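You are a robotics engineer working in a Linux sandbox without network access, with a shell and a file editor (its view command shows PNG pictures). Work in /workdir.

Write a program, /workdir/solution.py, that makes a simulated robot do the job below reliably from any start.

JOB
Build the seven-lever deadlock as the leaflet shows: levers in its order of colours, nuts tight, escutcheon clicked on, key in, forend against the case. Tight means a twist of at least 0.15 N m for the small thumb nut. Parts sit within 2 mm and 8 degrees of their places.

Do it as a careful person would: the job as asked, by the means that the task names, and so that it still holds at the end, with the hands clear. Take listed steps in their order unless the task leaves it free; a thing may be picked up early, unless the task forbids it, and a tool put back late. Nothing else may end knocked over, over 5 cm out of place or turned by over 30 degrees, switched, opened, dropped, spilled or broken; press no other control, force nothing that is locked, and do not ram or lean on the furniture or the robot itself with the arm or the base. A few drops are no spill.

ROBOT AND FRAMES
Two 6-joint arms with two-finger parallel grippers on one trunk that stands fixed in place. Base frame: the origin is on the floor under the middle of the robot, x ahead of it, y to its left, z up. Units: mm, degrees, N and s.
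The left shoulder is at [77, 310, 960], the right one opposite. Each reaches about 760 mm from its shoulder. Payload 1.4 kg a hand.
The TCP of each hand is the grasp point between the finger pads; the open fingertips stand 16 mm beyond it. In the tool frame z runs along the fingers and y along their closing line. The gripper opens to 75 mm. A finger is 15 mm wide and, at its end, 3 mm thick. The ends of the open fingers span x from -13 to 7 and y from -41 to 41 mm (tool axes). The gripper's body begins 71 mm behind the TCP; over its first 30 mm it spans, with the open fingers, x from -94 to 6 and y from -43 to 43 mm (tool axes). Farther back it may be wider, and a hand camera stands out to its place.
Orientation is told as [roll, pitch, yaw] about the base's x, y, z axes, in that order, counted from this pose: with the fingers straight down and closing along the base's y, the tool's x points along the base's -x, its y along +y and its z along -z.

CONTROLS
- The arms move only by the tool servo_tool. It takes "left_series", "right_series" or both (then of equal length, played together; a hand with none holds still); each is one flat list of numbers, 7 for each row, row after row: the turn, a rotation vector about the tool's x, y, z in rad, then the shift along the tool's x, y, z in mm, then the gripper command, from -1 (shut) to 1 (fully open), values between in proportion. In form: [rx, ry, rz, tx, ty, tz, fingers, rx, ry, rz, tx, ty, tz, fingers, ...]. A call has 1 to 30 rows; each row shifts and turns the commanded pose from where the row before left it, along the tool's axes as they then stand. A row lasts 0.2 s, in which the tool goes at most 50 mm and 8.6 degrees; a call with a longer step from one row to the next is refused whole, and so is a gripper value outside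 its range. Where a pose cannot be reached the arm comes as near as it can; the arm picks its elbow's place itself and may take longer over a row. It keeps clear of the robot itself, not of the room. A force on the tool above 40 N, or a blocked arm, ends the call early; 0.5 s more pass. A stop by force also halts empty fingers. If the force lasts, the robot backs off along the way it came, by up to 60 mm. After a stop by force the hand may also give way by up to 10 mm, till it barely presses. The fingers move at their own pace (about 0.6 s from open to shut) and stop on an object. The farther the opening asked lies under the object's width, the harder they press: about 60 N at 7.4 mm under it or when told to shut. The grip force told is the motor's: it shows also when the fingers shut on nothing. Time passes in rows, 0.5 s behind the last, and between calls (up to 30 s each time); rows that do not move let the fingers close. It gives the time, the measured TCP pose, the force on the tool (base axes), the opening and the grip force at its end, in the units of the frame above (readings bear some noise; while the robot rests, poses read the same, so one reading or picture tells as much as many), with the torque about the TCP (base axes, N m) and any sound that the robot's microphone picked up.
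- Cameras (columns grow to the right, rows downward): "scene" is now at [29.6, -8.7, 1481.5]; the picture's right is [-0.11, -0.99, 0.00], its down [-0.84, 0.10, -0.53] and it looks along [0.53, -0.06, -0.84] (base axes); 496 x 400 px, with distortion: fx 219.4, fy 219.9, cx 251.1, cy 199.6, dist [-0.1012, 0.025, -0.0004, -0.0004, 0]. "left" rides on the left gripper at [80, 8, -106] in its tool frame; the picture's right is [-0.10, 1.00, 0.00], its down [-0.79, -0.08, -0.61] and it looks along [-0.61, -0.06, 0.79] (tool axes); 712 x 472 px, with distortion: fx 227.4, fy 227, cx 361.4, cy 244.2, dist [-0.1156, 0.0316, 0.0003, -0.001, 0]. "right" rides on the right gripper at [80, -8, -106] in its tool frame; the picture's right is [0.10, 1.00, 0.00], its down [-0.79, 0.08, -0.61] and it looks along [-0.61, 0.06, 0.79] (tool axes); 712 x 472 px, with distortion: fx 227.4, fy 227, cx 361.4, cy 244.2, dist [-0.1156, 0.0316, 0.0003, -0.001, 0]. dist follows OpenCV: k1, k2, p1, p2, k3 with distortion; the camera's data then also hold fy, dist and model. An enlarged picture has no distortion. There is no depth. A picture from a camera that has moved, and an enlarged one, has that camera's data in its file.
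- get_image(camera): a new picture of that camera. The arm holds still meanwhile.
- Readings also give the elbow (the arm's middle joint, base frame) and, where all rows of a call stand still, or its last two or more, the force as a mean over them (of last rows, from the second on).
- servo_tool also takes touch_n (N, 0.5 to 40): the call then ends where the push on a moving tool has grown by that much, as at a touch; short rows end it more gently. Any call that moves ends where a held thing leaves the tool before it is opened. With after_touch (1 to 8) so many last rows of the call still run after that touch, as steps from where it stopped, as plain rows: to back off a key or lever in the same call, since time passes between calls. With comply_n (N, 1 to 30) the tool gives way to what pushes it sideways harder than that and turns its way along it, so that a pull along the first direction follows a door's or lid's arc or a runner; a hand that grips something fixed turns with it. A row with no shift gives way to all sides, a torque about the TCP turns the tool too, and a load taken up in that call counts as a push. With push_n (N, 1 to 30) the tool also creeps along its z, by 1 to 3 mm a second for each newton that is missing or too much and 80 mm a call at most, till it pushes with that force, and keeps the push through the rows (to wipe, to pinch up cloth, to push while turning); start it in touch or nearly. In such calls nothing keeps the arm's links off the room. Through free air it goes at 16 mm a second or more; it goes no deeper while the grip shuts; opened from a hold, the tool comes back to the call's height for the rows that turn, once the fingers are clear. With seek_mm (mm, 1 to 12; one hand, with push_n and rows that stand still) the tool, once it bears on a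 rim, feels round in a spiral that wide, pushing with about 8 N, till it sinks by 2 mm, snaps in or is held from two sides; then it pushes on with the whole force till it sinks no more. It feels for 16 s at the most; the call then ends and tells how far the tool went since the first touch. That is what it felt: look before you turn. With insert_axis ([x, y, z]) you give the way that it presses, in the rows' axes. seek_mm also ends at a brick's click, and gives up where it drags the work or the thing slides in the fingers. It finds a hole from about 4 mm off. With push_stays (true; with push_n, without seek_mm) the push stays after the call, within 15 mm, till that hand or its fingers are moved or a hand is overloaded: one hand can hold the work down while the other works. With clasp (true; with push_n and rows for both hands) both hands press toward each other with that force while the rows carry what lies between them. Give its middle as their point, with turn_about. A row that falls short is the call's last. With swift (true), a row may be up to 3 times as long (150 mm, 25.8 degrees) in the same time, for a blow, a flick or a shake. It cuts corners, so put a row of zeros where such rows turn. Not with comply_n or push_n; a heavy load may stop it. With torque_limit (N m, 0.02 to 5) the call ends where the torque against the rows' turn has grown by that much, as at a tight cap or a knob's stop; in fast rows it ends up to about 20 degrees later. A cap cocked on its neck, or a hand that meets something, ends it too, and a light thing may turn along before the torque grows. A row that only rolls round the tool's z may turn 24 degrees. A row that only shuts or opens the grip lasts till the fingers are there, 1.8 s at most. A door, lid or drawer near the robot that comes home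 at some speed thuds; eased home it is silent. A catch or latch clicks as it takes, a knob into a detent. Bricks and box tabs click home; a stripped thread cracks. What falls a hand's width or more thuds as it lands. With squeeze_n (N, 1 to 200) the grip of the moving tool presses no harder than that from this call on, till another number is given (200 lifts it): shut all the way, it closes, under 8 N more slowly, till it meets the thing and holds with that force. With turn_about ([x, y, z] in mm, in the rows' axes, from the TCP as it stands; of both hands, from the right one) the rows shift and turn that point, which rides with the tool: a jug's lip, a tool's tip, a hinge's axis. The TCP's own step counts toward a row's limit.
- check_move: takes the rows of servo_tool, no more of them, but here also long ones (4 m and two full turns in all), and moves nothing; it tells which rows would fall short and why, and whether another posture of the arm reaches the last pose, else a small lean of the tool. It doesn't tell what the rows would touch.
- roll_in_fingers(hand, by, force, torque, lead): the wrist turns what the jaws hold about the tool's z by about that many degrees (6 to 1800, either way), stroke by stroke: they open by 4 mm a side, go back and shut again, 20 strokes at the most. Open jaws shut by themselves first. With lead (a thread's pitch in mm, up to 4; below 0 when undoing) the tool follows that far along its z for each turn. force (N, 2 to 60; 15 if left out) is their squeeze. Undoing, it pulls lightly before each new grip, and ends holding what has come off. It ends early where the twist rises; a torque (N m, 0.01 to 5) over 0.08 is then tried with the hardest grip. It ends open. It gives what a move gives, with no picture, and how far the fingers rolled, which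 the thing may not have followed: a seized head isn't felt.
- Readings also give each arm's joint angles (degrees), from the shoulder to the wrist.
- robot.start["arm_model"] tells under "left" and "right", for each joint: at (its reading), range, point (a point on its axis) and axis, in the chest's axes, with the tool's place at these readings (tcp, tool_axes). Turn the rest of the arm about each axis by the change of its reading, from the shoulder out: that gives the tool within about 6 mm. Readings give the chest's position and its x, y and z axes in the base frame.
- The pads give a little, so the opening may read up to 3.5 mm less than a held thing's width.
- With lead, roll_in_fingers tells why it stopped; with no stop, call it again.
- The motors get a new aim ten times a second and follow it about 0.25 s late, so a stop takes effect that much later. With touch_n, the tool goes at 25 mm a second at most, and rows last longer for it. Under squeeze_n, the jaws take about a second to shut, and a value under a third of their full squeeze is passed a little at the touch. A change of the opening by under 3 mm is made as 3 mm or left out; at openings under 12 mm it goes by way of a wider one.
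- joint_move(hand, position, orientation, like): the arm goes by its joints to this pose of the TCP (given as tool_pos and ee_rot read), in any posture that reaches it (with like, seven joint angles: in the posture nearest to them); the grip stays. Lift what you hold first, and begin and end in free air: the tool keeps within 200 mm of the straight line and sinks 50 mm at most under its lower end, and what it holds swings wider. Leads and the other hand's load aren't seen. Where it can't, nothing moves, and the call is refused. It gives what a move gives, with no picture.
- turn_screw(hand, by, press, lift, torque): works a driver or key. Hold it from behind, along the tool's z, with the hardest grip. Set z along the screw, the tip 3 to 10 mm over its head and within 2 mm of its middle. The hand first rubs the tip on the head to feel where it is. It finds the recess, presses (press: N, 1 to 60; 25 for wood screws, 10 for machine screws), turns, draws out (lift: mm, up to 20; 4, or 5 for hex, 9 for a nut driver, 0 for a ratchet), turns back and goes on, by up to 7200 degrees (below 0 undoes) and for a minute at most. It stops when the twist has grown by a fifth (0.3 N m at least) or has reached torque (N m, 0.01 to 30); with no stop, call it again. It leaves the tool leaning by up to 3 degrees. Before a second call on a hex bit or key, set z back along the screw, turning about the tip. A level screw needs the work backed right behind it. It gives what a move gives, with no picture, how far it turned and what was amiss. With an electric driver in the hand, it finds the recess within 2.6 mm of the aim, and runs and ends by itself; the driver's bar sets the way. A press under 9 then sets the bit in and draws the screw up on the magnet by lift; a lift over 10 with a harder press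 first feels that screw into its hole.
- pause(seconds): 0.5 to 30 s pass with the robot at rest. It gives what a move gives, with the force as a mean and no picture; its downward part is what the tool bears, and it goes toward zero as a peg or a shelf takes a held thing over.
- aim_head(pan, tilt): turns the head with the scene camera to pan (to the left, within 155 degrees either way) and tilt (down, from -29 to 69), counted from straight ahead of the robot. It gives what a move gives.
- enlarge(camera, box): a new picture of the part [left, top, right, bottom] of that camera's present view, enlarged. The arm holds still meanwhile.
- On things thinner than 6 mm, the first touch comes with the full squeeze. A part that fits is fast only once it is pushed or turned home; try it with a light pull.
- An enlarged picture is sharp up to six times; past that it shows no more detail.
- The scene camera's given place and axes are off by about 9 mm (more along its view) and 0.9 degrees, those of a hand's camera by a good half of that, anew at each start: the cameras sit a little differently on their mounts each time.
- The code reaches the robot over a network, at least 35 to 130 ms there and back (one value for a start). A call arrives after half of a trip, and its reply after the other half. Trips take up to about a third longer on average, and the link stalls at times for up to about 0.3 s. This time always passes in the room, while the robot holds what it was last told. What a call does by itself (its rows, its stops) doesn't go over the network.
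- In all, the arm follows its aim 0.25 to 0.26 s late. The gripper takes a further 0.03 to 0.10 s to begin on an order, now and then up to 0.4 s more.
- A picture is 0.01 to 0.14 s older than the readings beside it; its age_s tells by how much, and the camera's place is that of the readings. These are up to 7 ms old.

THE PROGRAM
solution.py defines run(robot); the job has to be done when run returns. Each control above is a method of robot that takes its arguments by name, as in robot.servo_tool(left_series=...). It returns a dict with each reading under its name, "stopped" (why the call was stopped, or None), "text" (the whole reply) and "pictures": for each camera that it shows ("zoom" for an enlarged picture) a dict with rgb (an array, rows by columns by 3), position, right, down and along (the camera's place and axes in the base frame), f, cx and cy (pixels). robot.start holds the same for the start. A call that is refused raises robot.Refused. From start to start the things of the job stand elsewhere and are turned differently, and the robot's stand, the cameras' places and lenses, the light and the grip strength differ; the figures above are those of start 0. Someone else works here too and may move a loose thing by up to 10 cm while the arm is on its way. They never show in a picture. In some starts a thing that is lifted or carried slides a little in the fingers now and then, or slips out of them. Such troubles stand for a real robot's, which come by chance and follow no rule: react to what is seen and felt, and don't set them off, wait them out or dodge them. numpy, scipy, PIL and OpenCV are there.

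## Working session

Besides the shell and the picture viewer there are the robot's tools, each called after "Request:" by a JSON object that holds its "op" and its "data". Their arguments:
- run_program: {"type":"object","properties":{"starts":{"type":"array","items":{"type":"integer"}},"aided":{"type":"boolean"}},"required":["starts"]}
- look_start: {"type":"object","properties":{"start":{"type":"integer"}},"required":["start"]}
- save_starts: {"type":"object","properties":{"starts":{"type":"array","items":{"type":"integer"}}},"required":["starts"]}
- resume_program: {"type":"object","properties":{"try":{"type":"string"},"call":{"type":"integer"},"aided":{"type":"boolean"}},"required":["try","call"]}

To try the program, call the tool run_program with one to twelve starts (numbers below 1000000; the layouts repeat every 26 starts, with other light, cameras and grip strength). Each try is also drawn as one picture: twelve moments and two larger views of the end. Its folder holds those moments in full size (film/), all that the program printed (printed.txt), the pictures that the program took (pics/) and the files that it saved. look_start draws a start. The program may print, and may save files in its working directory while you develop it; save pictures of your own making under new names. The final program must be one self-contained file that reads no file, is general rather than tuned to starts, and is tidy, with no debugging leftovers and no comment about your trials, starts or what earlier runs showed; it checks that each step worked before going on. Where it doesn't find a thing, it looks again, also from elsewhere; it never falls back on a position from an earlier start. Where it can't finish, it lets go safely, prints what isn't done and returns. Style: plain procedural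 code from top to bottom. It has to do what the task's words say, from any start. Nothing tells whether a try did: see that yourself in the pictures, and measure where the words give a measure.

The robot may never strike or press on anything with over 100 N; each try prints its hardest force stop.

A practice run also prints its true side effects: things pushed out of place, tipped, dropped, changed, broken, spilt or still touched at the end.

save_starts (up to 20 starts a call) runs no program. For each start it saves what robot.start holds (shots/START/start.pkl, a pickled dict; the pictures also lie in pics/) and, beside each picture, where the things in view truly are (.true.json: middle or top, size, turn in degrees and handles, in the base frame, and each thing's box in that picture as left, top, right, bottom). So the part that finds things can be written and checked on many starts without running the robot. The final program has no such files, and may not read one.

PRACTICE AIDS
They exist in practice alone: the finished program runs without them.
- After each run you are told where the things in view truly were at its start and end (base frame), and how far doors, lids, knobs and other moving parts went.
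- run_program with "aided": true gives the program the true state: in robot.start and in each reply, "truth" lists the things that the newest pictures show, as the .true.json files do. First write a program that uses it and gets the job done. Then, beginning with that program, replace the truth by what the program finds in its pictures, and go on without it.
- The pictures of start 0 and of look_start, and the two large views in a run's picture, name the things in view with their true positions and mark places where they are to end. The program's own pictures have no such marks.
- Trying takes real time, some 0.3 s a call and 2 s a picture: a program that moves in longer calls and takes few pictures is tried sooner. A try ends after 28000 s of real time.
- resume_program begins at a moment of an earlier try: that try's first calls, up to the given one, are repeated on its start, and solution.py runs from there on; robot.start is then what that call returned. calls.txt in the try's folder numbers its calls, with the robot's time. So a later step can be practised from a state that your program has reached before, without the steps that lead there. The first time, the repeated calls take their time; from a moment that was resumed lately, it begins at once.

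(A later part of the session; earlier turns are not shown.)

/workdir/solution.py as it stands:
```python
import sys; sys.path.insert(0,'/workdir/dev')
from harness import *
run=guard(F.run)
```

```bash
cd /workdir/dev; python3 ev.py 77 | cut -c1-220; for s in 139 140 141 144 146 150; do grep "seated key" ../runs/077_start$s/log.txt | sed "s/^/$s /"; done; ls ../runs/077_start140; cat ev.py
```

```text
77_start139 SLIP:key@629 found:key@638 found:key@645
77_start140 found:esc@597
77_start141 gui:p6 esc:p13
77_start142
77_start143 found:sli@80 esc:p7
77_start144
77_start145 SLIP:sli@84 found:sli@93 esc:p41
77_start146 nudge@53 found:gui@65 sli:p6
77_start147 esc:p23
77_start148 SLIP:lev@105 found:lev@114
77_start149 found:esc@576 esc:p9
77_start150 SLIP:for@607 found:for@616
139 670 1654s v161 seated key 0.54 0.54 [0.1 -0.1 0.2|-0.2 -0.1 -0.2]
140 665 1535s v171 seated key 0.47 0.42 [0.2 0.3 -0.1|2.5 -0.2 0.2]
141 743 1917s v188 seated key 0.62 0.62 [0.8 -0.4 0.3|-0.3 -0.4 -0.4]
144 600 1442s v151 seated key 0.58 0.58 [0.1 -0.7 -0.3|-0.5 -0.2 -0.5]
146 730 1849s v174 seated key 0.58 0.58 [0.6 -0.1 0.1|-0.2 -0.3 -0.8]
150 596 1494s v147 seated key 0.57 0.57 [0.7 -0.0 0.3|-0.2 -0.2 -0.0]
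calls.txt
cp_111.pkl
cp_135.pkl
cp_158.pkl
cp_182.pkl
cp_205.pkl
cp_225.pkl
cp_245.pkl
cp_264.pkl
cp_287.pkl
cp_312.pkl
cp_439.pkl
cp_460.pkl
cp_52.pkl
cp_590.pkl
cp_593.pkl
cp_636.pkl
cp_665.pkl
cp_703.pkl
cp_71.pkl
film
film.png
glide.txt
log.txt
pics
printed.txt
solution.py
v
import sys,glob,re
# ev.py RUN...: notable events only
for run in sys.argv[1:]:
  for r in sorted(glob.glob(f'/workdir/runs/{int(run):03d}_start*')):
    out=[]; kind=None; p=0; nips=[]
    for l in open(r+'/log.txt'):
        w=l.split()
        if len(w)<5 or not w[0].isdigit():
            if 'Error' in l: out.append(l.strip()[:80])
            continue
        k=w[3]
        if k=='plan': kind=w[4][:3]
        elif k=='peck': p+=1
        elif k=='nip': nips.append(w[5].replace('0.','.')+('!' if float(w[6])<17 else ''))
        elif k=='CHECKPOINT' and w[4]!='lost':
            if p>5: out.append(f'{kind}:p{p}')
            if len(nips)>2: out.append('nip:'+','.join(nips))
            p=0; nips=[]
        elif k=='SLIPPED': out.append(f'SLIP:{kind}@{w[0]}')
        elif k=='found': out.append(f'found:{w[5][:3]}@{w[0]}')
        elif k in('nudge','poke'): out.append(f'{k}@{w[0]}')
        elif k=='push' and kind not in('esc','for'): out.append(f'push:{kind}')
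        elif k=='!' and 'left the tool' not in l and 'click' not in l and 'snap' not in l: out.append(f'!{w[0]}:'+' '.join(w[5:])[:60])
    print(r[-11:].split('/')[-1],*out)
```

```bash
cd /workdir/dev; ls; cat final.py; wc -l *.py
```

```text
__pycache__
a.py
act.py
b1.py
bak32
bak35
bak37
bak52
bak57
bak59
bak67
bak74
build.py
c10.py
c11.py
c3.py
c4.py
c5.py
c6.py
c7.py
c8.py
c9.py
case2.pkl
case3.pkl
caseT.pkl
crop.py
dbg.py
dropstub.py
e.py
e1.py
e2.py
e3.py
e4.py
e5.py
ed.py
ev.py
f1.py
f10.py
f11.py
f12.py
f2.py
f3.py
f4.py
f5.py
f6.py
f7.py
f8.py
f9.py
final.py
final_063.py
final_064.py
final_068_candidate.py
fing.pkl
fit.py
full.py
g1.py
g2.py
grasp.py
harness.py
job.py
k1.py
k2.py
k3.py
k4.py
k5.py
k6.py
k7.py
kin.py
layouts.pkl
lg.sh
look.py
lv.py
m1.py
m2.py
m3.py
memlog.sh
old.py
old_files
p1.py
p2.py
p3.py
p4.py
p5.py
p6.py
p7.py
p8.py
p9.py
parts.py
plan.py
q1.py
r108.py
raw.py
res.sh
rob0.py
s1.py
s2.py
s3.py
s4.py
s5.py
safe_043.py
see.py
shape.py
sm.py
stub.py
t1.py
t2.py
t3.py
t4.py
t5.py
v.py
vw.py
w2.py
x1.py
x2.py
x3.py
x4.py
x5.py
z.py
z2.py
# writes the self-contained program
import re,subprocess,sys
subprocess.run([sys.executable,'/workdir/dev/build.py'])
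s=''.join(l for l in open('/workdir/dev/full.py') if not l.lstrip().startswith('note('))
assert 'note(' not in s and 'nutyaw' not in s
compile(s,'x','exec'); open(sys.argv[1] if len(sys.argv)>1 else '/workdir/solution.py','w').write(s); print(s.count('\n'))
    13 a.py
   203 act.py
    14 b1.py
    21 build.py
    17 c10.py
    24 c11.py
    35 c3.py
     5 c4.py
    26 c5.py
    12 c6.py
     6 c7.py
    17 c8.py
    18 c9.py
    11 crop.py
    55 dbg.py
     5 dropstub.py
     4 e.py
    67 e1.py
    20 e2.py
    21 e3.py
    22 e4.py
    10 e5.py
     4 ed.py
    24 ev.py
    39 f1.py
    13 f10.py
     6 f11.py
    14 f12.py
    13 f2.py
     4 f3.py
    14 f4.py
    18 f5.py
    18 f6.py
    14 f7.py
    17 f8.py
    12 f9.py
     6 final.py
  2401 final_063.py
  2414 final_064.py
  2429 final_068_candidate.py
   401 fit.py
  2527 full.py
    13 g1.py
     8 g2.py
   374 grasp.py
   127 harness.py
    93 job.py
    29 k1.py
    16 k2.py
    27 k3.py
    66 k4.py
    35 k5.py
    10 k6.py
    27 k7.py
   129 kin.py
   632 look.py
    17 lv.py
    37 m1.py
    38 m2.py
    10 m3.py
  2326 old.py
    12 p1.py
    32 p2.py
    22 p3.py
    11 p4.py
    29 p5.py
    18 p6.py
    12 p7.py
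    12 p8.py
    18 p9.py
   153 parts.py
   187 plan.py
    24 q1.py
    10 r108.py
     9 raw.py
    60 rob0.py
    13 s1.py
    16 s2.py
    18 s3.py
    20 s4.py
    15 s5.py
  2290 safe_043.py
   257 see.py
    96 shape.py
    21 sm.py
     3 stub.py
     8 t1.py
     7 t2.py
     6 t3.py
    12 t4.py
    14 t5.py
     6 v.py
    29 vw.py
    29 w2.py
    43 x1.py
    64 x2.py
     8 x3.py
    28 x4.py
     9 x5.py
    10 z.py
    10 z2.py
 18669 total
```

```bash
cd /workdir/dev; cat fit.py
```

```text
from grasp import *

# ---------------------------------------------------------------- putting parts in
# For each kind: where the fingertips push it home, their opening, the part's axis that they close along, and the force.
PUSHES = {
    "guide": ((0, 0, 22.5), 8, 0, 6),
    "slide": ((8, 0, TAIL), 0, 1, 6),
    "lever": ((-6, 0, LEVER), 0, 1, 6),
    "cover": ((0, 8, COVER), 0, 1, 6),
    "escutcheon": ((0, 0, 12), 11, 0, 30),
    "key": ((0, 0, 70), 0, 1, 5),
    "forend": ((2, 0, 28), 0, 1, 6),
}


def off_seat(thing):
    """How far the held part is from its seat along the way in, and its greatest miss across that way."""
    own = corners(thing.shape, np.eye(4))[:4] * (0.7, 0.7, 1) if thing.kind != "nut" else np.zeros((1, 3))
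    miss = apply(held_pose(), own) - apply(thing.seat, own)
    along = miss @ way_in(thing)
    return along.mean(), np.linalg.norm(miss - np.outer(along, way_in(thing)), axis=1).max()


def hand_for(thing, distance):
    """The hand's pose that has the held part so far from its seat."""
    return shifted(thing.seat, way_in(thing) * distance) @ inv(S.in_hand)


def post_watcher(side):
    """Takes the other hand to where its camera sees the held part from the side, well clear of the hand that holds it."""
    other, maps = "left" if side == "right" else "right", height_maps()
    mount = S.arms[other].mount
    spots = apply(held_pose(), surface(S.held.shape["quads"], 5.0))
    middle, options = spots.mean(0), []
    around = middle + np.mgrid[-50:51:25, -50:51:25, -40:41:20].reshape(3, -1).T
    quads, own = screens({"name": other, "pose": np.eye(4)}, near(middle)), apply(inv(mount), fingers(75)["quads"])
    for x, y, z in product(range(220, 601, 60), middle[1] + SIGN[other] * np.array([280, 340]), TABLE + np.array([140, 200, 260])):
        for aside, lean in product((-30, -15, 0, 15, 30), (-40, -25, -10)):
            T = tool_pose((x, y, z), np.degrees(np.arctan2(middle[1] - y, middle[0] - x)) + aside, lean)
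            C = inv(T @ mount)
            _, down, depth = apply(C, middle)
            if down < 0.2 * depth and abs(y) < 520 and reach_cost(other, [T]) + trunk_cost(other, T, 75) < 2:
                if hidden(apply(C, around), own).mean() < 0.03 and hand_room(maps, T, 75, "wide") > 40:
                    a, b = (P[:3, 3] - middle for P in (T @ mount, camera(side)))
                    shown = 1 - hidden(apply(C, spots), apply(C, quads)).mean()
                    options.append((shown * np.linalg.norm(np.cross(a, b)) / (a @ a), T))
    if options:
        note("watch", other, len(options), max(options, key=lambda option: option[0]))
        S.arms[other].opening, S.watching = 75.0, other
        go_over(other, max(options, key=lambda option: option[0])[1], 30)


def sight_held():
    """Measures where the hand and its part truly are; False where the pictures do not tell."""
    views = [look_at_lock(side) for side in (S.working, S.watching) if side]
    return bool(views[0] and find_in_hand([view for view in views if view]))


def peck(side, thing, aim, depth):
    """Brings the held part up to its way in, always from the same side, and on to depth before aim; gives the arm's miss."""
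    def at(distance):
        return inverse(side, shifted(aim, way_in(thing) * distance) @ inv(S.in_hand))

    start, entry = at(thing.clear + 4.5), at(thing.clear)
    aside = np.where(start - entry < -0.05, -1, 1) * (0.4, 0, 0, 0, 0.3, 1.0)
    goals = [start + aside * s for s in (0, 0.5, 1, 1, 0.5, 0, 0)]
    glide(side, goals + [at(d) for d in np.linspace(thing.clear + 4.5, depth, 8)[1:]], free=False)
    return held_pose()


def feed_in(side, thing, goal):
    """Tries the held part at its way in till it enters, each time where the tries so far make that likeliest."""
    lead, turn, way = np.zeros(3), 0.0, way_in(thing)
    across = np.delete(thing.seat[:3, :3], 0 if thing.kind == "forend" else 2, 1)
    sight = across.T @ (thing.seat - camera(side))[:3, 3]
    sight /= np.linalg.norm(sight)
    places = np.mgrid[-3:3.1:0.2, -3:3.1:0.2].reshape(2, -1).T
    odds = np.exp(-np.hypot(places @ sight / (0.6 if S.watching else 1.2), places @ (sight[1], -sight[0]) / 0.4))
    unseen, top = 0, height_maps()["tight"]
    for k in range(14 if S.watching else 7):
        if headroom(top, bulk(hand_for(thing, thing.clear - 6), S.width)) < -4:
            return False
        place = thing.seat[:3, 3] + across @ places[odds.argmax()]
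        depth = max(thing.clear - 6, goal - 1.5 if goal > 2.5 else -4) if k else thing.clear + 2
        P = peck(side, thing, pose(place + lead, rot(way * turn) @ thing.seat[:3, :3]), depth)
        miss = P[:3, 3] - place
        gain = 0.8 if k < 3 else 0.5
        lead = np.clip(lead - gain * (miss - way * (miss @ way if k else depth)), -6, 6)
        turn = np.clip(turn - gain * rotvec(P[:3, :3] @ thing.seat[:3, :3].T) @ way, -3, 3)
        unseen = 0 if sight_held() else unseen + 1
        distance, miss = off_seat(thing)
        note("peck", k, distance - thing.clear, inv(thing.seat) @ held_pose())
        if unseen == 3 or miss > 12:
            return False
        if k and distance < thing.clear - 1.4 and miss < 4:
            return True
        if k and distance > thing.clear + 1.2:
            lead -= way
        elif k:
            stalled = across.T @ (held_pose() - thing.seat)[:3, 3]
            odds *= 1 - 0.85 * np.exp(-((places - stalled) ** 2).sum(1) / (0.4 if thing.kind == "escutcheon" else 0.7))
            odds *= np.exp(0.3 / k ** 2 * (thing.clear - distance) * (places @ sight))
    return False


def wiggle(side, thing, start, end, radius):
    """Takes the held part from start to end along its way in, circling and twisting a little so that it finds its fit."""
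    rows = 28 if radius else 6
    across = np.delete(thing.seat[:3, :3], 0 if thing.kind == "forend" else 2, 1)
    stop = thing.seat[:3, 0] * 3.0 * (thing.kind == "slide")
    goals = []
    for k in range(1, rows + 1):
        size = radius * min(k / 22, (rows - k) / 3, 1)
        centre = thing.seat[:3, 3] + stop + way_in(thing) * (start + (end - start) * min(k / 5, 1))
        P = pose(centre + size * across @ (np.cos(k * 0.9), np.sin(k * 0.9)), rot(way_in(thing) * 0.6 * size * np.sin(k * 0.55)) @ thing.seat[:3, :3])
        goals.append(inverse(side, P @ inv(S.in_hand)))
    return glide(side, goals, free=False)


def sink(side, thing, goal):
    """Lowers the held part under a light push till it is no farther than goal from its seat; False where it sticks."""
    stalls, after = 0, off_seat(thing)[0]
    while after > goal + 1.2:
        if stalls and after < goal + (3.5 if thing.kind == "lever" else 2):
            break
        if stalls == 3:
            return False
        before = after
        wiggle(side, thing, before, max(before - 9, goal - (1 if thing.kind in SHORT else 4)), (0, 3, 6)[stalls])
        after = off_seat(thing)[0]
        note("sink", stalls, before, after, off_seat(thing)[1], S.now[side + "_wrist_force"])
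        stalls = 0 if after < before - 4 else stalls + 1
    return True


def press(side, force, point):
    """Leans on what the hand touches at the point with a force (N), then eases off."""
    start, load = hand(side), load_angles(side, force, point)
    goal = inverse(side, shifted(start, 3 * force / np.linalg.norm(force)))
    if glide(side, [goal] * 20, False, np.outer(np.r_[np.linspace(0, 1, 17), 1, 1, 1], load)):
        note("press", force, S.now[side + "_wrist_force"], (hand(side) - start)[:3, 3], S.clicks)
        glide(side, [goal] * 8, False, np.outer(1 - eased(8), load))


def push_home(thing, distance, harder=0.0):
    """Pushes a part that is so far from its seat home with the fingertips; gives the hand that did it."""
    spot, opening, axis, force = PUSHES[thing.kind]
    way = -way_in(thing)
    point = apply(thing.seat, spot) - distance * way
    maps, options = height_maps(thing), []
    for side in SIGN:
        for yaw in yaw_of(thing.seat) + np.arange(0, 360, 15):
            for lean in LEANS:
                T = tool_pose((0, 0, 0), yaw, lean)
                tips = apply(T, both_sides(FINGER_POINTS, opening))
                tips = tips[tips[:, 2] < tips[:, 2].min() + 14]
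                first = tips[tips @ way > (tips @ way).max() - 0.3].mean(0)
                T = shifted(T, point - first - 6 * way)
                end = shifted(T, way * (distance + 6))
                cost = reach_cost(side, (T, shifted(T, (0, 0, 25)), end))
                if cost < np.inf and first[2] < tips[:, 2].min() + 5 and min(hand_room(maps, P, opening, "tight") for P in (T, end)) > -0.5:
                    askew = np.linalg.norm(np.cross(T[:3, 1], thing.seat[:3, axis]))
                    options.append((cost + lean_cost(lean) + 3 * askew + 2 * (side != S.working), side, T))
    if not options:
        raise Stuck(f"no fingertip reaches the {thing.kind} to push it home")
    _, side, T = min(options, key=lambda option: option[0])
    note("push", side, T)
    S.arms[side].opening = float(opening)
    travel(side, shifted(T, (0, 0, 20)))
    look_at_lock(side)
    move(side, T, 4, within=1.2)
    glide(side, line(side, T, shifted(T, way * (distance + 6)), 1.5), free=False)
    press(side, (force + harder) * way, point)
    move(side, T, 3)
    move(side, shifted(T, (0, 0, 30)), 5)
    return side


def lever_missing(view, lever):
    """Whether the topmost lever on the pivot lies below this one's seat, or has the colour of the one before it."""
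    seat, hide = inv(view["pose"]) @ lever.seat, screens(view, [t for t in near(lever.seat[:3, 3]) if t.kind != "lever"])
    fits = [refine(view, lever.shape, T, T, (0.2, 0.2, 2, 0.3, 0.3, 3), hide, (4, 2.5, 1.5, 1)) for T in (seat, seat @ flat(z=-LEVER))]
    before = max((t for t in of_kind("lever") if t.built), key=lambda t: t.pose[2, 3], default=lever)
    own, other = colour_gaps([face_colour(view, seat, LEVER_SPOTS)], [lever.colour, before.colour])[0]
    return (inv(seat) @ max(fits, key=lambda fit: fit[1])[0])[2, 3] < -1.5 or own > other + 0.15


def measure_seated(side, thing):
    """Looks at a part in the lock; gives its pose in its seat's frame, or None where it does not show there."""
    set_jaws(side, 75)
    view = look_at_lock(side, thing)
    if view is None:
        return None
    guess, hide = inv(view["pose"]) @ thing.seat, screens(view, near(thing.seat[:3, 3], thing))
    starts = [guess @ pose(inv(thing.seat)[:3, :3] @ way_in(thing) * d) for d in np.arange(0, thing.clear + 3, 2.5)]
    starts += [guess @ pose(R=rot((*tilt, 0))) for tilt in product((-2, 0, 2), repeat=2) if thing.kind == "key"]
    fits = [refine(view, looks(thing), T, T, (2, 2, 2, 1, 1, 1.5), hide, (4, 2.5, 1.5, 1)) for T in starts]
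    T, score = max(fits, key=lambda fit: fit[1] + 0.05 * (fit is fits[0]))
    note("seated", thing, score, fits[0][1], inv(guess) @ T)
    found = inv(guess) @ T
    if score < (0.33 if thing.kind in ("cover", "key") else 0.44):
        return None
    if thing.kind == "lever" and found[2, 3] < 0 and lever_missing(view, thing):
        return None
    if thing.kind == "cover" and own_share(view, looks(thing), T, hide, known_marks(view, thing)) < 0.6 * score:
        return None
    return found


def look_again(thing):
    """Measures a part in the lock from other sides; gives the hand and what measure_seated gives."""
    maps, tried = height_maps(), [joints(S.working)]
    options = [(side, q) for side in SIGN for q in viewpoints(side, thing.seat[:3, 3], maps, 85)]
    for _ in range(min(2, len(options))):
        side, q = max(options, key=lambda option: min(abs(option[1][5] - seen[5]) for seen in tried) + 100 * (option[0] == S.working))
        tried.append(q)
        travel(side, forward(side, q))
        found = measure_seated(side, thing)
        if found is not None:
            return side, found
    return S.working, None


def see_home(side, thing, clicks):
    """Checks that a part that was let go sits in its place, and pushes it where it does not; False where it has to be taken again."""
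    for pushes in range(4):
        found = measure_seated(side, thing)
        if found is None:
            side, found = look_again(thing)
        if found is None:
            find_again(thing)
            return False
        thing.pose, thing.perched = thing.seat @ found, True
        high = (thing.pose - thing.seat)[:3, 3] @ way_in(thing)
        aside = np.linalg.norm((thing.pose - thing.seat)[:3, 3] - high * way_in(thing))
        fast = thing.kind != "escutcheon" or S.clicks > clicks and pushes > 0
        if thing.kind == "nut":
            return high < 10 and aside < 3
        if aside > 3 or pushes == 3:
            break
        if high < 1.7 and gap(thing.pose, thing.seat)[1] < 4.5 and fast:
            return True
        side = push_home(thing, max(high, 0), 3 * pushes)
    return aside < 3 and high < 2.4 and fast


def put_in(side, thing, width):
    """Takes the held part to its seat and lets it go there; False where it does not go in."""
    maps = height_maps()
    travel(side, shifted(hand_for(thing, thing.clear + 4), (0, 0, 6)))
    for attempt in range(4 if thing.kind in ON_EDGE else 3):
        if not S.watching and (attempt or thing.kind in ("escutcheon", *ON_EDGE)):
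            post_watcher(side)
        sight_held()
        goal = 5.0 if thing.kind == "nut" else SHORT.get(thing.kind) or release_height(maps, hand_for(thing, 0), width)
        if feed_in(side, thing, goal) and sink(side, thing, goal):
            note("before release", goal, off_seat(thing))
            let_go(side, maps, thing.clear - 2.8 - off_seat(thing)[0], BACK_OFF * (thing.kind == "key" and width > 5))
            return True
        move(side, shifted(hand(side), way_in(thing) * (thing.clear + 5 - off_seat(thing)[0])), 3)
    return False


def after_slip(side, thing):
    """Takes the empty hand clear; True where the part fell right at its seat, else it is looked for."""
    thing.pose, S.held = held_pose(), None
    note("SLIPPED", thing, thing.pose)
    glide(side, [joints(side)], free=False)
    set_jaws(side, S.width + 4)
    move(side, shifted(hand(side), (0, 0, 35)), 4)
    if np.linalg.norm((thing.pose - thing.seat)[:2, 3]) < (12 if thing.kind == "forend" else 5):
        return True
    find_again(thing)
    return False


def install(thing):
    """Fetches a part and puts it in, by way of the bare top where it has to be turned over or taken anew."""
    failures = nudges = 0
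    for _ in range(24):
        plan = plan_for(thing)
        if plan is None:
            nudges += 1
            if nudges > 5:
                raise Stuck(f"no hand can take the {thing.kind} to its place")
            if thing.stand is None:
                nudge(thing)
            find_again(thing)
            continue
        side, clicks = plan.side, S.clicks
        note("plan", thing, side, plan.grip.pose, plan.here, plan.there, plan.opening, plan.spot)
        try:
            if not pick(thing, plan):
                continue
            if plan.spot is not None:
                set_down(side, plan.spot)
                continue
            thing.seat = plan.seat
            if not put_in(side, thing, plan.grip.width):
                failures += 1
                if failures == 3:
                    raise Stuck(f"the {thing.kind} does not go in")
                set_down(side)
                continue
            if thing.kind in SHORT:
                side = push_home(thing, SHORT[thing.kind])
        except Slipped:
            if not after_slip(side, thing):
                continue
        if see_home(side, thing, clicks):
            thing.pose, thing.built = shifted(thing.seat, (0, 0, 5.0 * (thing.kind == "nut"))), True
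            return
    raise Stuck(f"the {thing.kind} cannot be taken")


# ---------------------------------------------------------------- the nuts
STROKE_STEP = 7.5


def stroke_for(nut):
    """The arm, and the poses of its best clockwise stroke round a nut at its seat."""
    maps, best = height_maps(nut), (-np.inf, None, None)
    for side in SIGN:
        for lean in LEANS:
            poses = [pose(nut.seat[:3, 3]) @ grip_pose(yaw, lean, 0, 0, 3) for yaw in np.arange(180, -181, -STROKE_STEP)]
            costs = [reach_cost(side, (T, shifted(T, (0, 0, 20)))) if hand_room(maps, T, 36, "near") > 1 else np.inf for T in poses]
            for count in range(4, 26):
                for k in range(len(poses) - count + 1):
                    worth = count - 3 * max(costs[k:k + count]) - 2 * lean_cost(lean) + 3 * (side == S.working)
                    if worth > best[0]:
                        best = (worth, side, poses[k:k + count])
    if best[1] is None:
        raise Stuck("no hand can turn the nut")
    return best[1:]


def nut_height(side, nut):
    """Measures how far a nut on its stud stands above its seat."""
    view = look_at_lock(side)
    if view:
        starts = [inv(view["pose"]) @ shifted(nut.seat, (0, 0, z)) for z in np.arange(0, 12, 1.5)]
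        hide = screens(view, of_kind("escutcheon"))
        fits = [refine(view, nut.shape, T, T, (0.3, 0.3, 0.01, 0.5, 0.5, 1.5), hide, (3, 2, 1.5, 1)) for T in starts]
        T = max(fits, key=lambda fit: fit[1])[0]
        note("nut", [round(f[1], 2) for f in fits])
        nut.pose = flat(*nut.seat[:2, 3], (view["pose"] @ T)[2, 3])
    return nut.pose[2, 3] - nut.seat[2, 3]


def run_down(side, nut, stroke):
    """Turns a nut down with a grip so light that it slips when the nut seats; False where the nut does not get there."""
    span = STROKE_STEP * (len(stroke) - 1)
    heights, spare, patience = [], 850.0, int(1800 / span)
    while spare > 0:
        heights.append(nut_height(side, nut))
        note("height", heights[-1], nutyaw())
        height = np.median(heights[-3:])
        if height < 1.5:
            spare -= span
        elif len(heights) > patience + 2 and np.median(heights[-patience - 3:-patience]) - height < 0.8:
            return False
        poses = [shifted(T, (0, 0, max(height - 0.5, 0))) for T in stroke]
        move(side, poses[0], 3, within=2.0)
        set_jaws(side, 0, 12)
        glide(side, [inverse(side, shifted(T, (0, 0, -2))) for T in poses], free=False)
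        set_jaws(side, 36)
        glide(side, [inverse(side, T) for T in poses[::-1]])
    return True


def nip_up(side, nut, stroke):
    """Turns a seated nut on with the hardest grip, till it holds the wrist back through a quarter turn, or for a whole turn."""
    centre, span = pose(nut.seat[:3, 3]), min(STROKE_STEP * (len(stroke) - 1), 45)
    held_back = 0.0
    for _ in range(int(540 / span)):
        look_at_lock(side)
        move(side, stroke[0], 3, within=1.0)
        set_jaws(side, 0)
        start = hand(side)
        arc = [inverse(side, centre @ flat(yaw=-a) @ inv(centre) @ start) for a in np.linspace(0, span, 16)]
        glide(side, arc, free=False)
        lag, twist = span + yaw_of(hand(side) @ inv(start)), S.now[side + "_moment"][2]
        note("nip", lag, twist, S.now[side + "_opening"], nutyaw())
        held_back += span * (S.now[side + "_opening"] > 17) * (1 if lag > 0.7 or twist > 0.15 else 0.25)
        glide(side, [joints(side)] * 2, free=False)
        set_jaws(side, 36)
        if held_back >= 90:
            return True
        glide(side, arc[::-3])
    return False


def tighten(nut):
    side, stroke = stroke_for(nut)
    note("stroke", side, len(stroke), stroke[0])
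    S.arms[side].opening = 36.0
    travel(side, shifted(stroke[0], (0, 0, 22)))
    tight = run_down(side, nut, stroke) and nip_up(side, nut, stroke)
    move(side, shifted(hand(side), (0, 0, 25)), 5)
    if not tight:
        raise Stuck("a nut does not come tight")
```

```bash
cd /workdir && python3 dev/final.py && cp solution.py dev/final_078.py && head -40 solution.py && grep -n "note\|nutyaw\|truth\|open(\|pickle\|imwrite\|\.save" solution.py | head; python3 -m pyflakes solution.py 2>/dev/null | head; cat dev/job.py
```

```text
2527 lines
2496
"""Builds the seven-lever deadlock as its leaflet shows.

Things are found by fitting their shapes to the edges in the cameras' pictures. The arms' errors are learnt
from pictures of the case, and each part is lined up with its place by the camera of the hand that holds it.
"""
from itertools import product
from types import SimpleNamespace

import cv2
import numpy as np
from scipy.optimize import least_squares, linear_sum_assignment
from scipy.spatial import cKDTree
from scipy.spatial.transform import Rotation


# ---------------------------------------------------------------- poses
FINGERS_DOWN = np.diag([-1.0, 1.0, -1.0])


def pose(p=(0, 0, 0), R=None):
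    T = np.eye(4)
    T[:3, 3] = p
    if R is not None:
        T[:3, :3] = R
    return T


def rot(v):
    """Rotation matrix of a rotation vector in degrees."""
    return cv2.Rodrigues(np.radians(np.array(v, float)))[0]


def rotvec(R):
    return np.degrees(Rotation.from_matrix(R).as_rotvec())


def flat(x=0.0, y=0.0, z=0.0, yaw=0.0):
    return pose((x, y, z), rot((0, 0, yaw)))


from fit import *

# ---------------------------------------------------------------- the job


def begin(robot):
    S.robot, S.now = robot, dict(robot.start)
    S.things, S.stands, S.clicks = [], [], 0
    S.held = S.in_hand = S.working = S.watching = None
    pictures = robot.start["pictures"]
    S.lenses = {name: {"f": p["f"], "cx": p["cx"], "cy": p["cy"], "dist": p["dist"], "size": np.array(p["rgb"].shape[1::-1], float)}
                for name, p in pictures.items()}
    S.arms = {side: SimpleNamespace(offset=np.zeros(6), usual=np.zeros(6), sag=np.zeros(6), way=np.zeros(6), opening=75.0, lost=False,
                                    mount=inv(read_pose(S.now, side)) @ camera_pose(pictures[side])) for side in SIGN}
    for side in SIGN:
        anchor(side)
    for side in sorted(SIGN, key=lambda side: -S.now[side + "_tool_pos"][1] * SIGN[side]):
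        S.working = side
        park()


def prepare():
    """Reads the leaflet, finds all things and learns the errors of the arms and cameras."""
    for pan, tilt in ((0, 56), (0, 48), (12, 52), (-12, 52)):
        command("aim_head", pan=pan, tilt=tilt)
        S.head, S.things = camera_pose(command("get_image", camera="scene")["pictures"]["scene"]), []
        S.colours = read_leaflet()
        view = survey()
        if S.colours and of_kind("case"):
            break
    else:
        raise Stuck("the leaflet or the case is nowhere to be seen")
    for side, sign in SIGN.items():
        places = [(110, -60 * sign, 0), (50, -160 * sign, 30)]
        while not find_fingers(side):
            if not places:
                raise Stuck(f"the {side} hand's camera does not show the fingers")
            travel(side, shifted(PARK[side], places.pop()), 35)
    calibrate()
    find_missing()
    S.ground = cv2.convexHull(np.float32(np.concatenate([corners(looks(t), t.pose)[:, :2] for t in S.things])))
    for lever in of_kind("lever"):
        lever.colour = lever_colour({**view, "pose": S.head}, lever)


def build_order():
    """The parts in the leaflet's order, each with its seat in the lock's frame and how far from the seat it comes free."""
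    levers = of_kind("lever")
    order = linear_sum_assignment(colour_gaps(S.colours, [lever.colour for lever in levers]))[1]
    steps = [(of_kind("guide")[0], flat(*POCKET, FLOOR), 3.0), (of_kind("slide")[0], flat(13.5, PIVOT[1], FLOOR), PIVOT_TOP - FLOOR)]
    for k, i in enumerate(order):
        z = FLOOR + TAIL + k * LEVER
        steps.append((levers[i], flat(PIVOT[0] + 23, PIVOT[1], z), PIVOT_TOP - z))
    steps.append((of_kind("cover")[0], flat(z=RIM), STUD_TOP - RIM))
    steps += [(nut, flat(*stud, RIM + COVER), STUD_TOP - RIM - COVER) for nut, stud in zip(of_kind("nut"), STUDS)]
    steps.append((of_kind("escutcheon")[0], flat(POCKET[0], POCKET[1] + 0.3, RIM + COVER - 4), 4.1))
    steps.append((of_kind("key")[0], flat(POCKET[0], POCKET[1] + 3.45, FLOOR), RIM + COVER + 8 - FLOOR))
    steps.append((of_kind("forend")[0], flat(52, 0, 18.1), 17.0))
    for thing, seat, clear in steps:
        thing.seat, thing.clear = of_kind("case")[0].pose @ seat, clear
    return [thing for thing, _, _ in steps]


def give_up(why, undone):
    """Tells what is not done, lays down what is held and takes the hands away."""
    print(f"Stopped: {why}. Not done: {undone}.")
    try:
        if S.held:
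            set_down(S.working)
        park()
    except Exception as more:
        print(f"The hands could not be taken clear: {more}.")


def run(robot):
    to_do = None
    try:
        begin(robot)
        prepare()
        to_do = build_order()
        note("ORDER", to_do)
        while to_do:
            install(to_do[0])
            if to_do[0].kind == "nut":
                note("SAVE", "nut")
                tighten(to_do[0])
            note("SAVE", to_do[0].kind)
            to_do.pop(0)
        park()
        print("The deadlock is built.")
    except Exception as why:
        note("TRACE")
        give_up(why, "the whole job" if to_do is None else ", ".join(thing.kind for thing in to_do) or "taking the hands clear")
```

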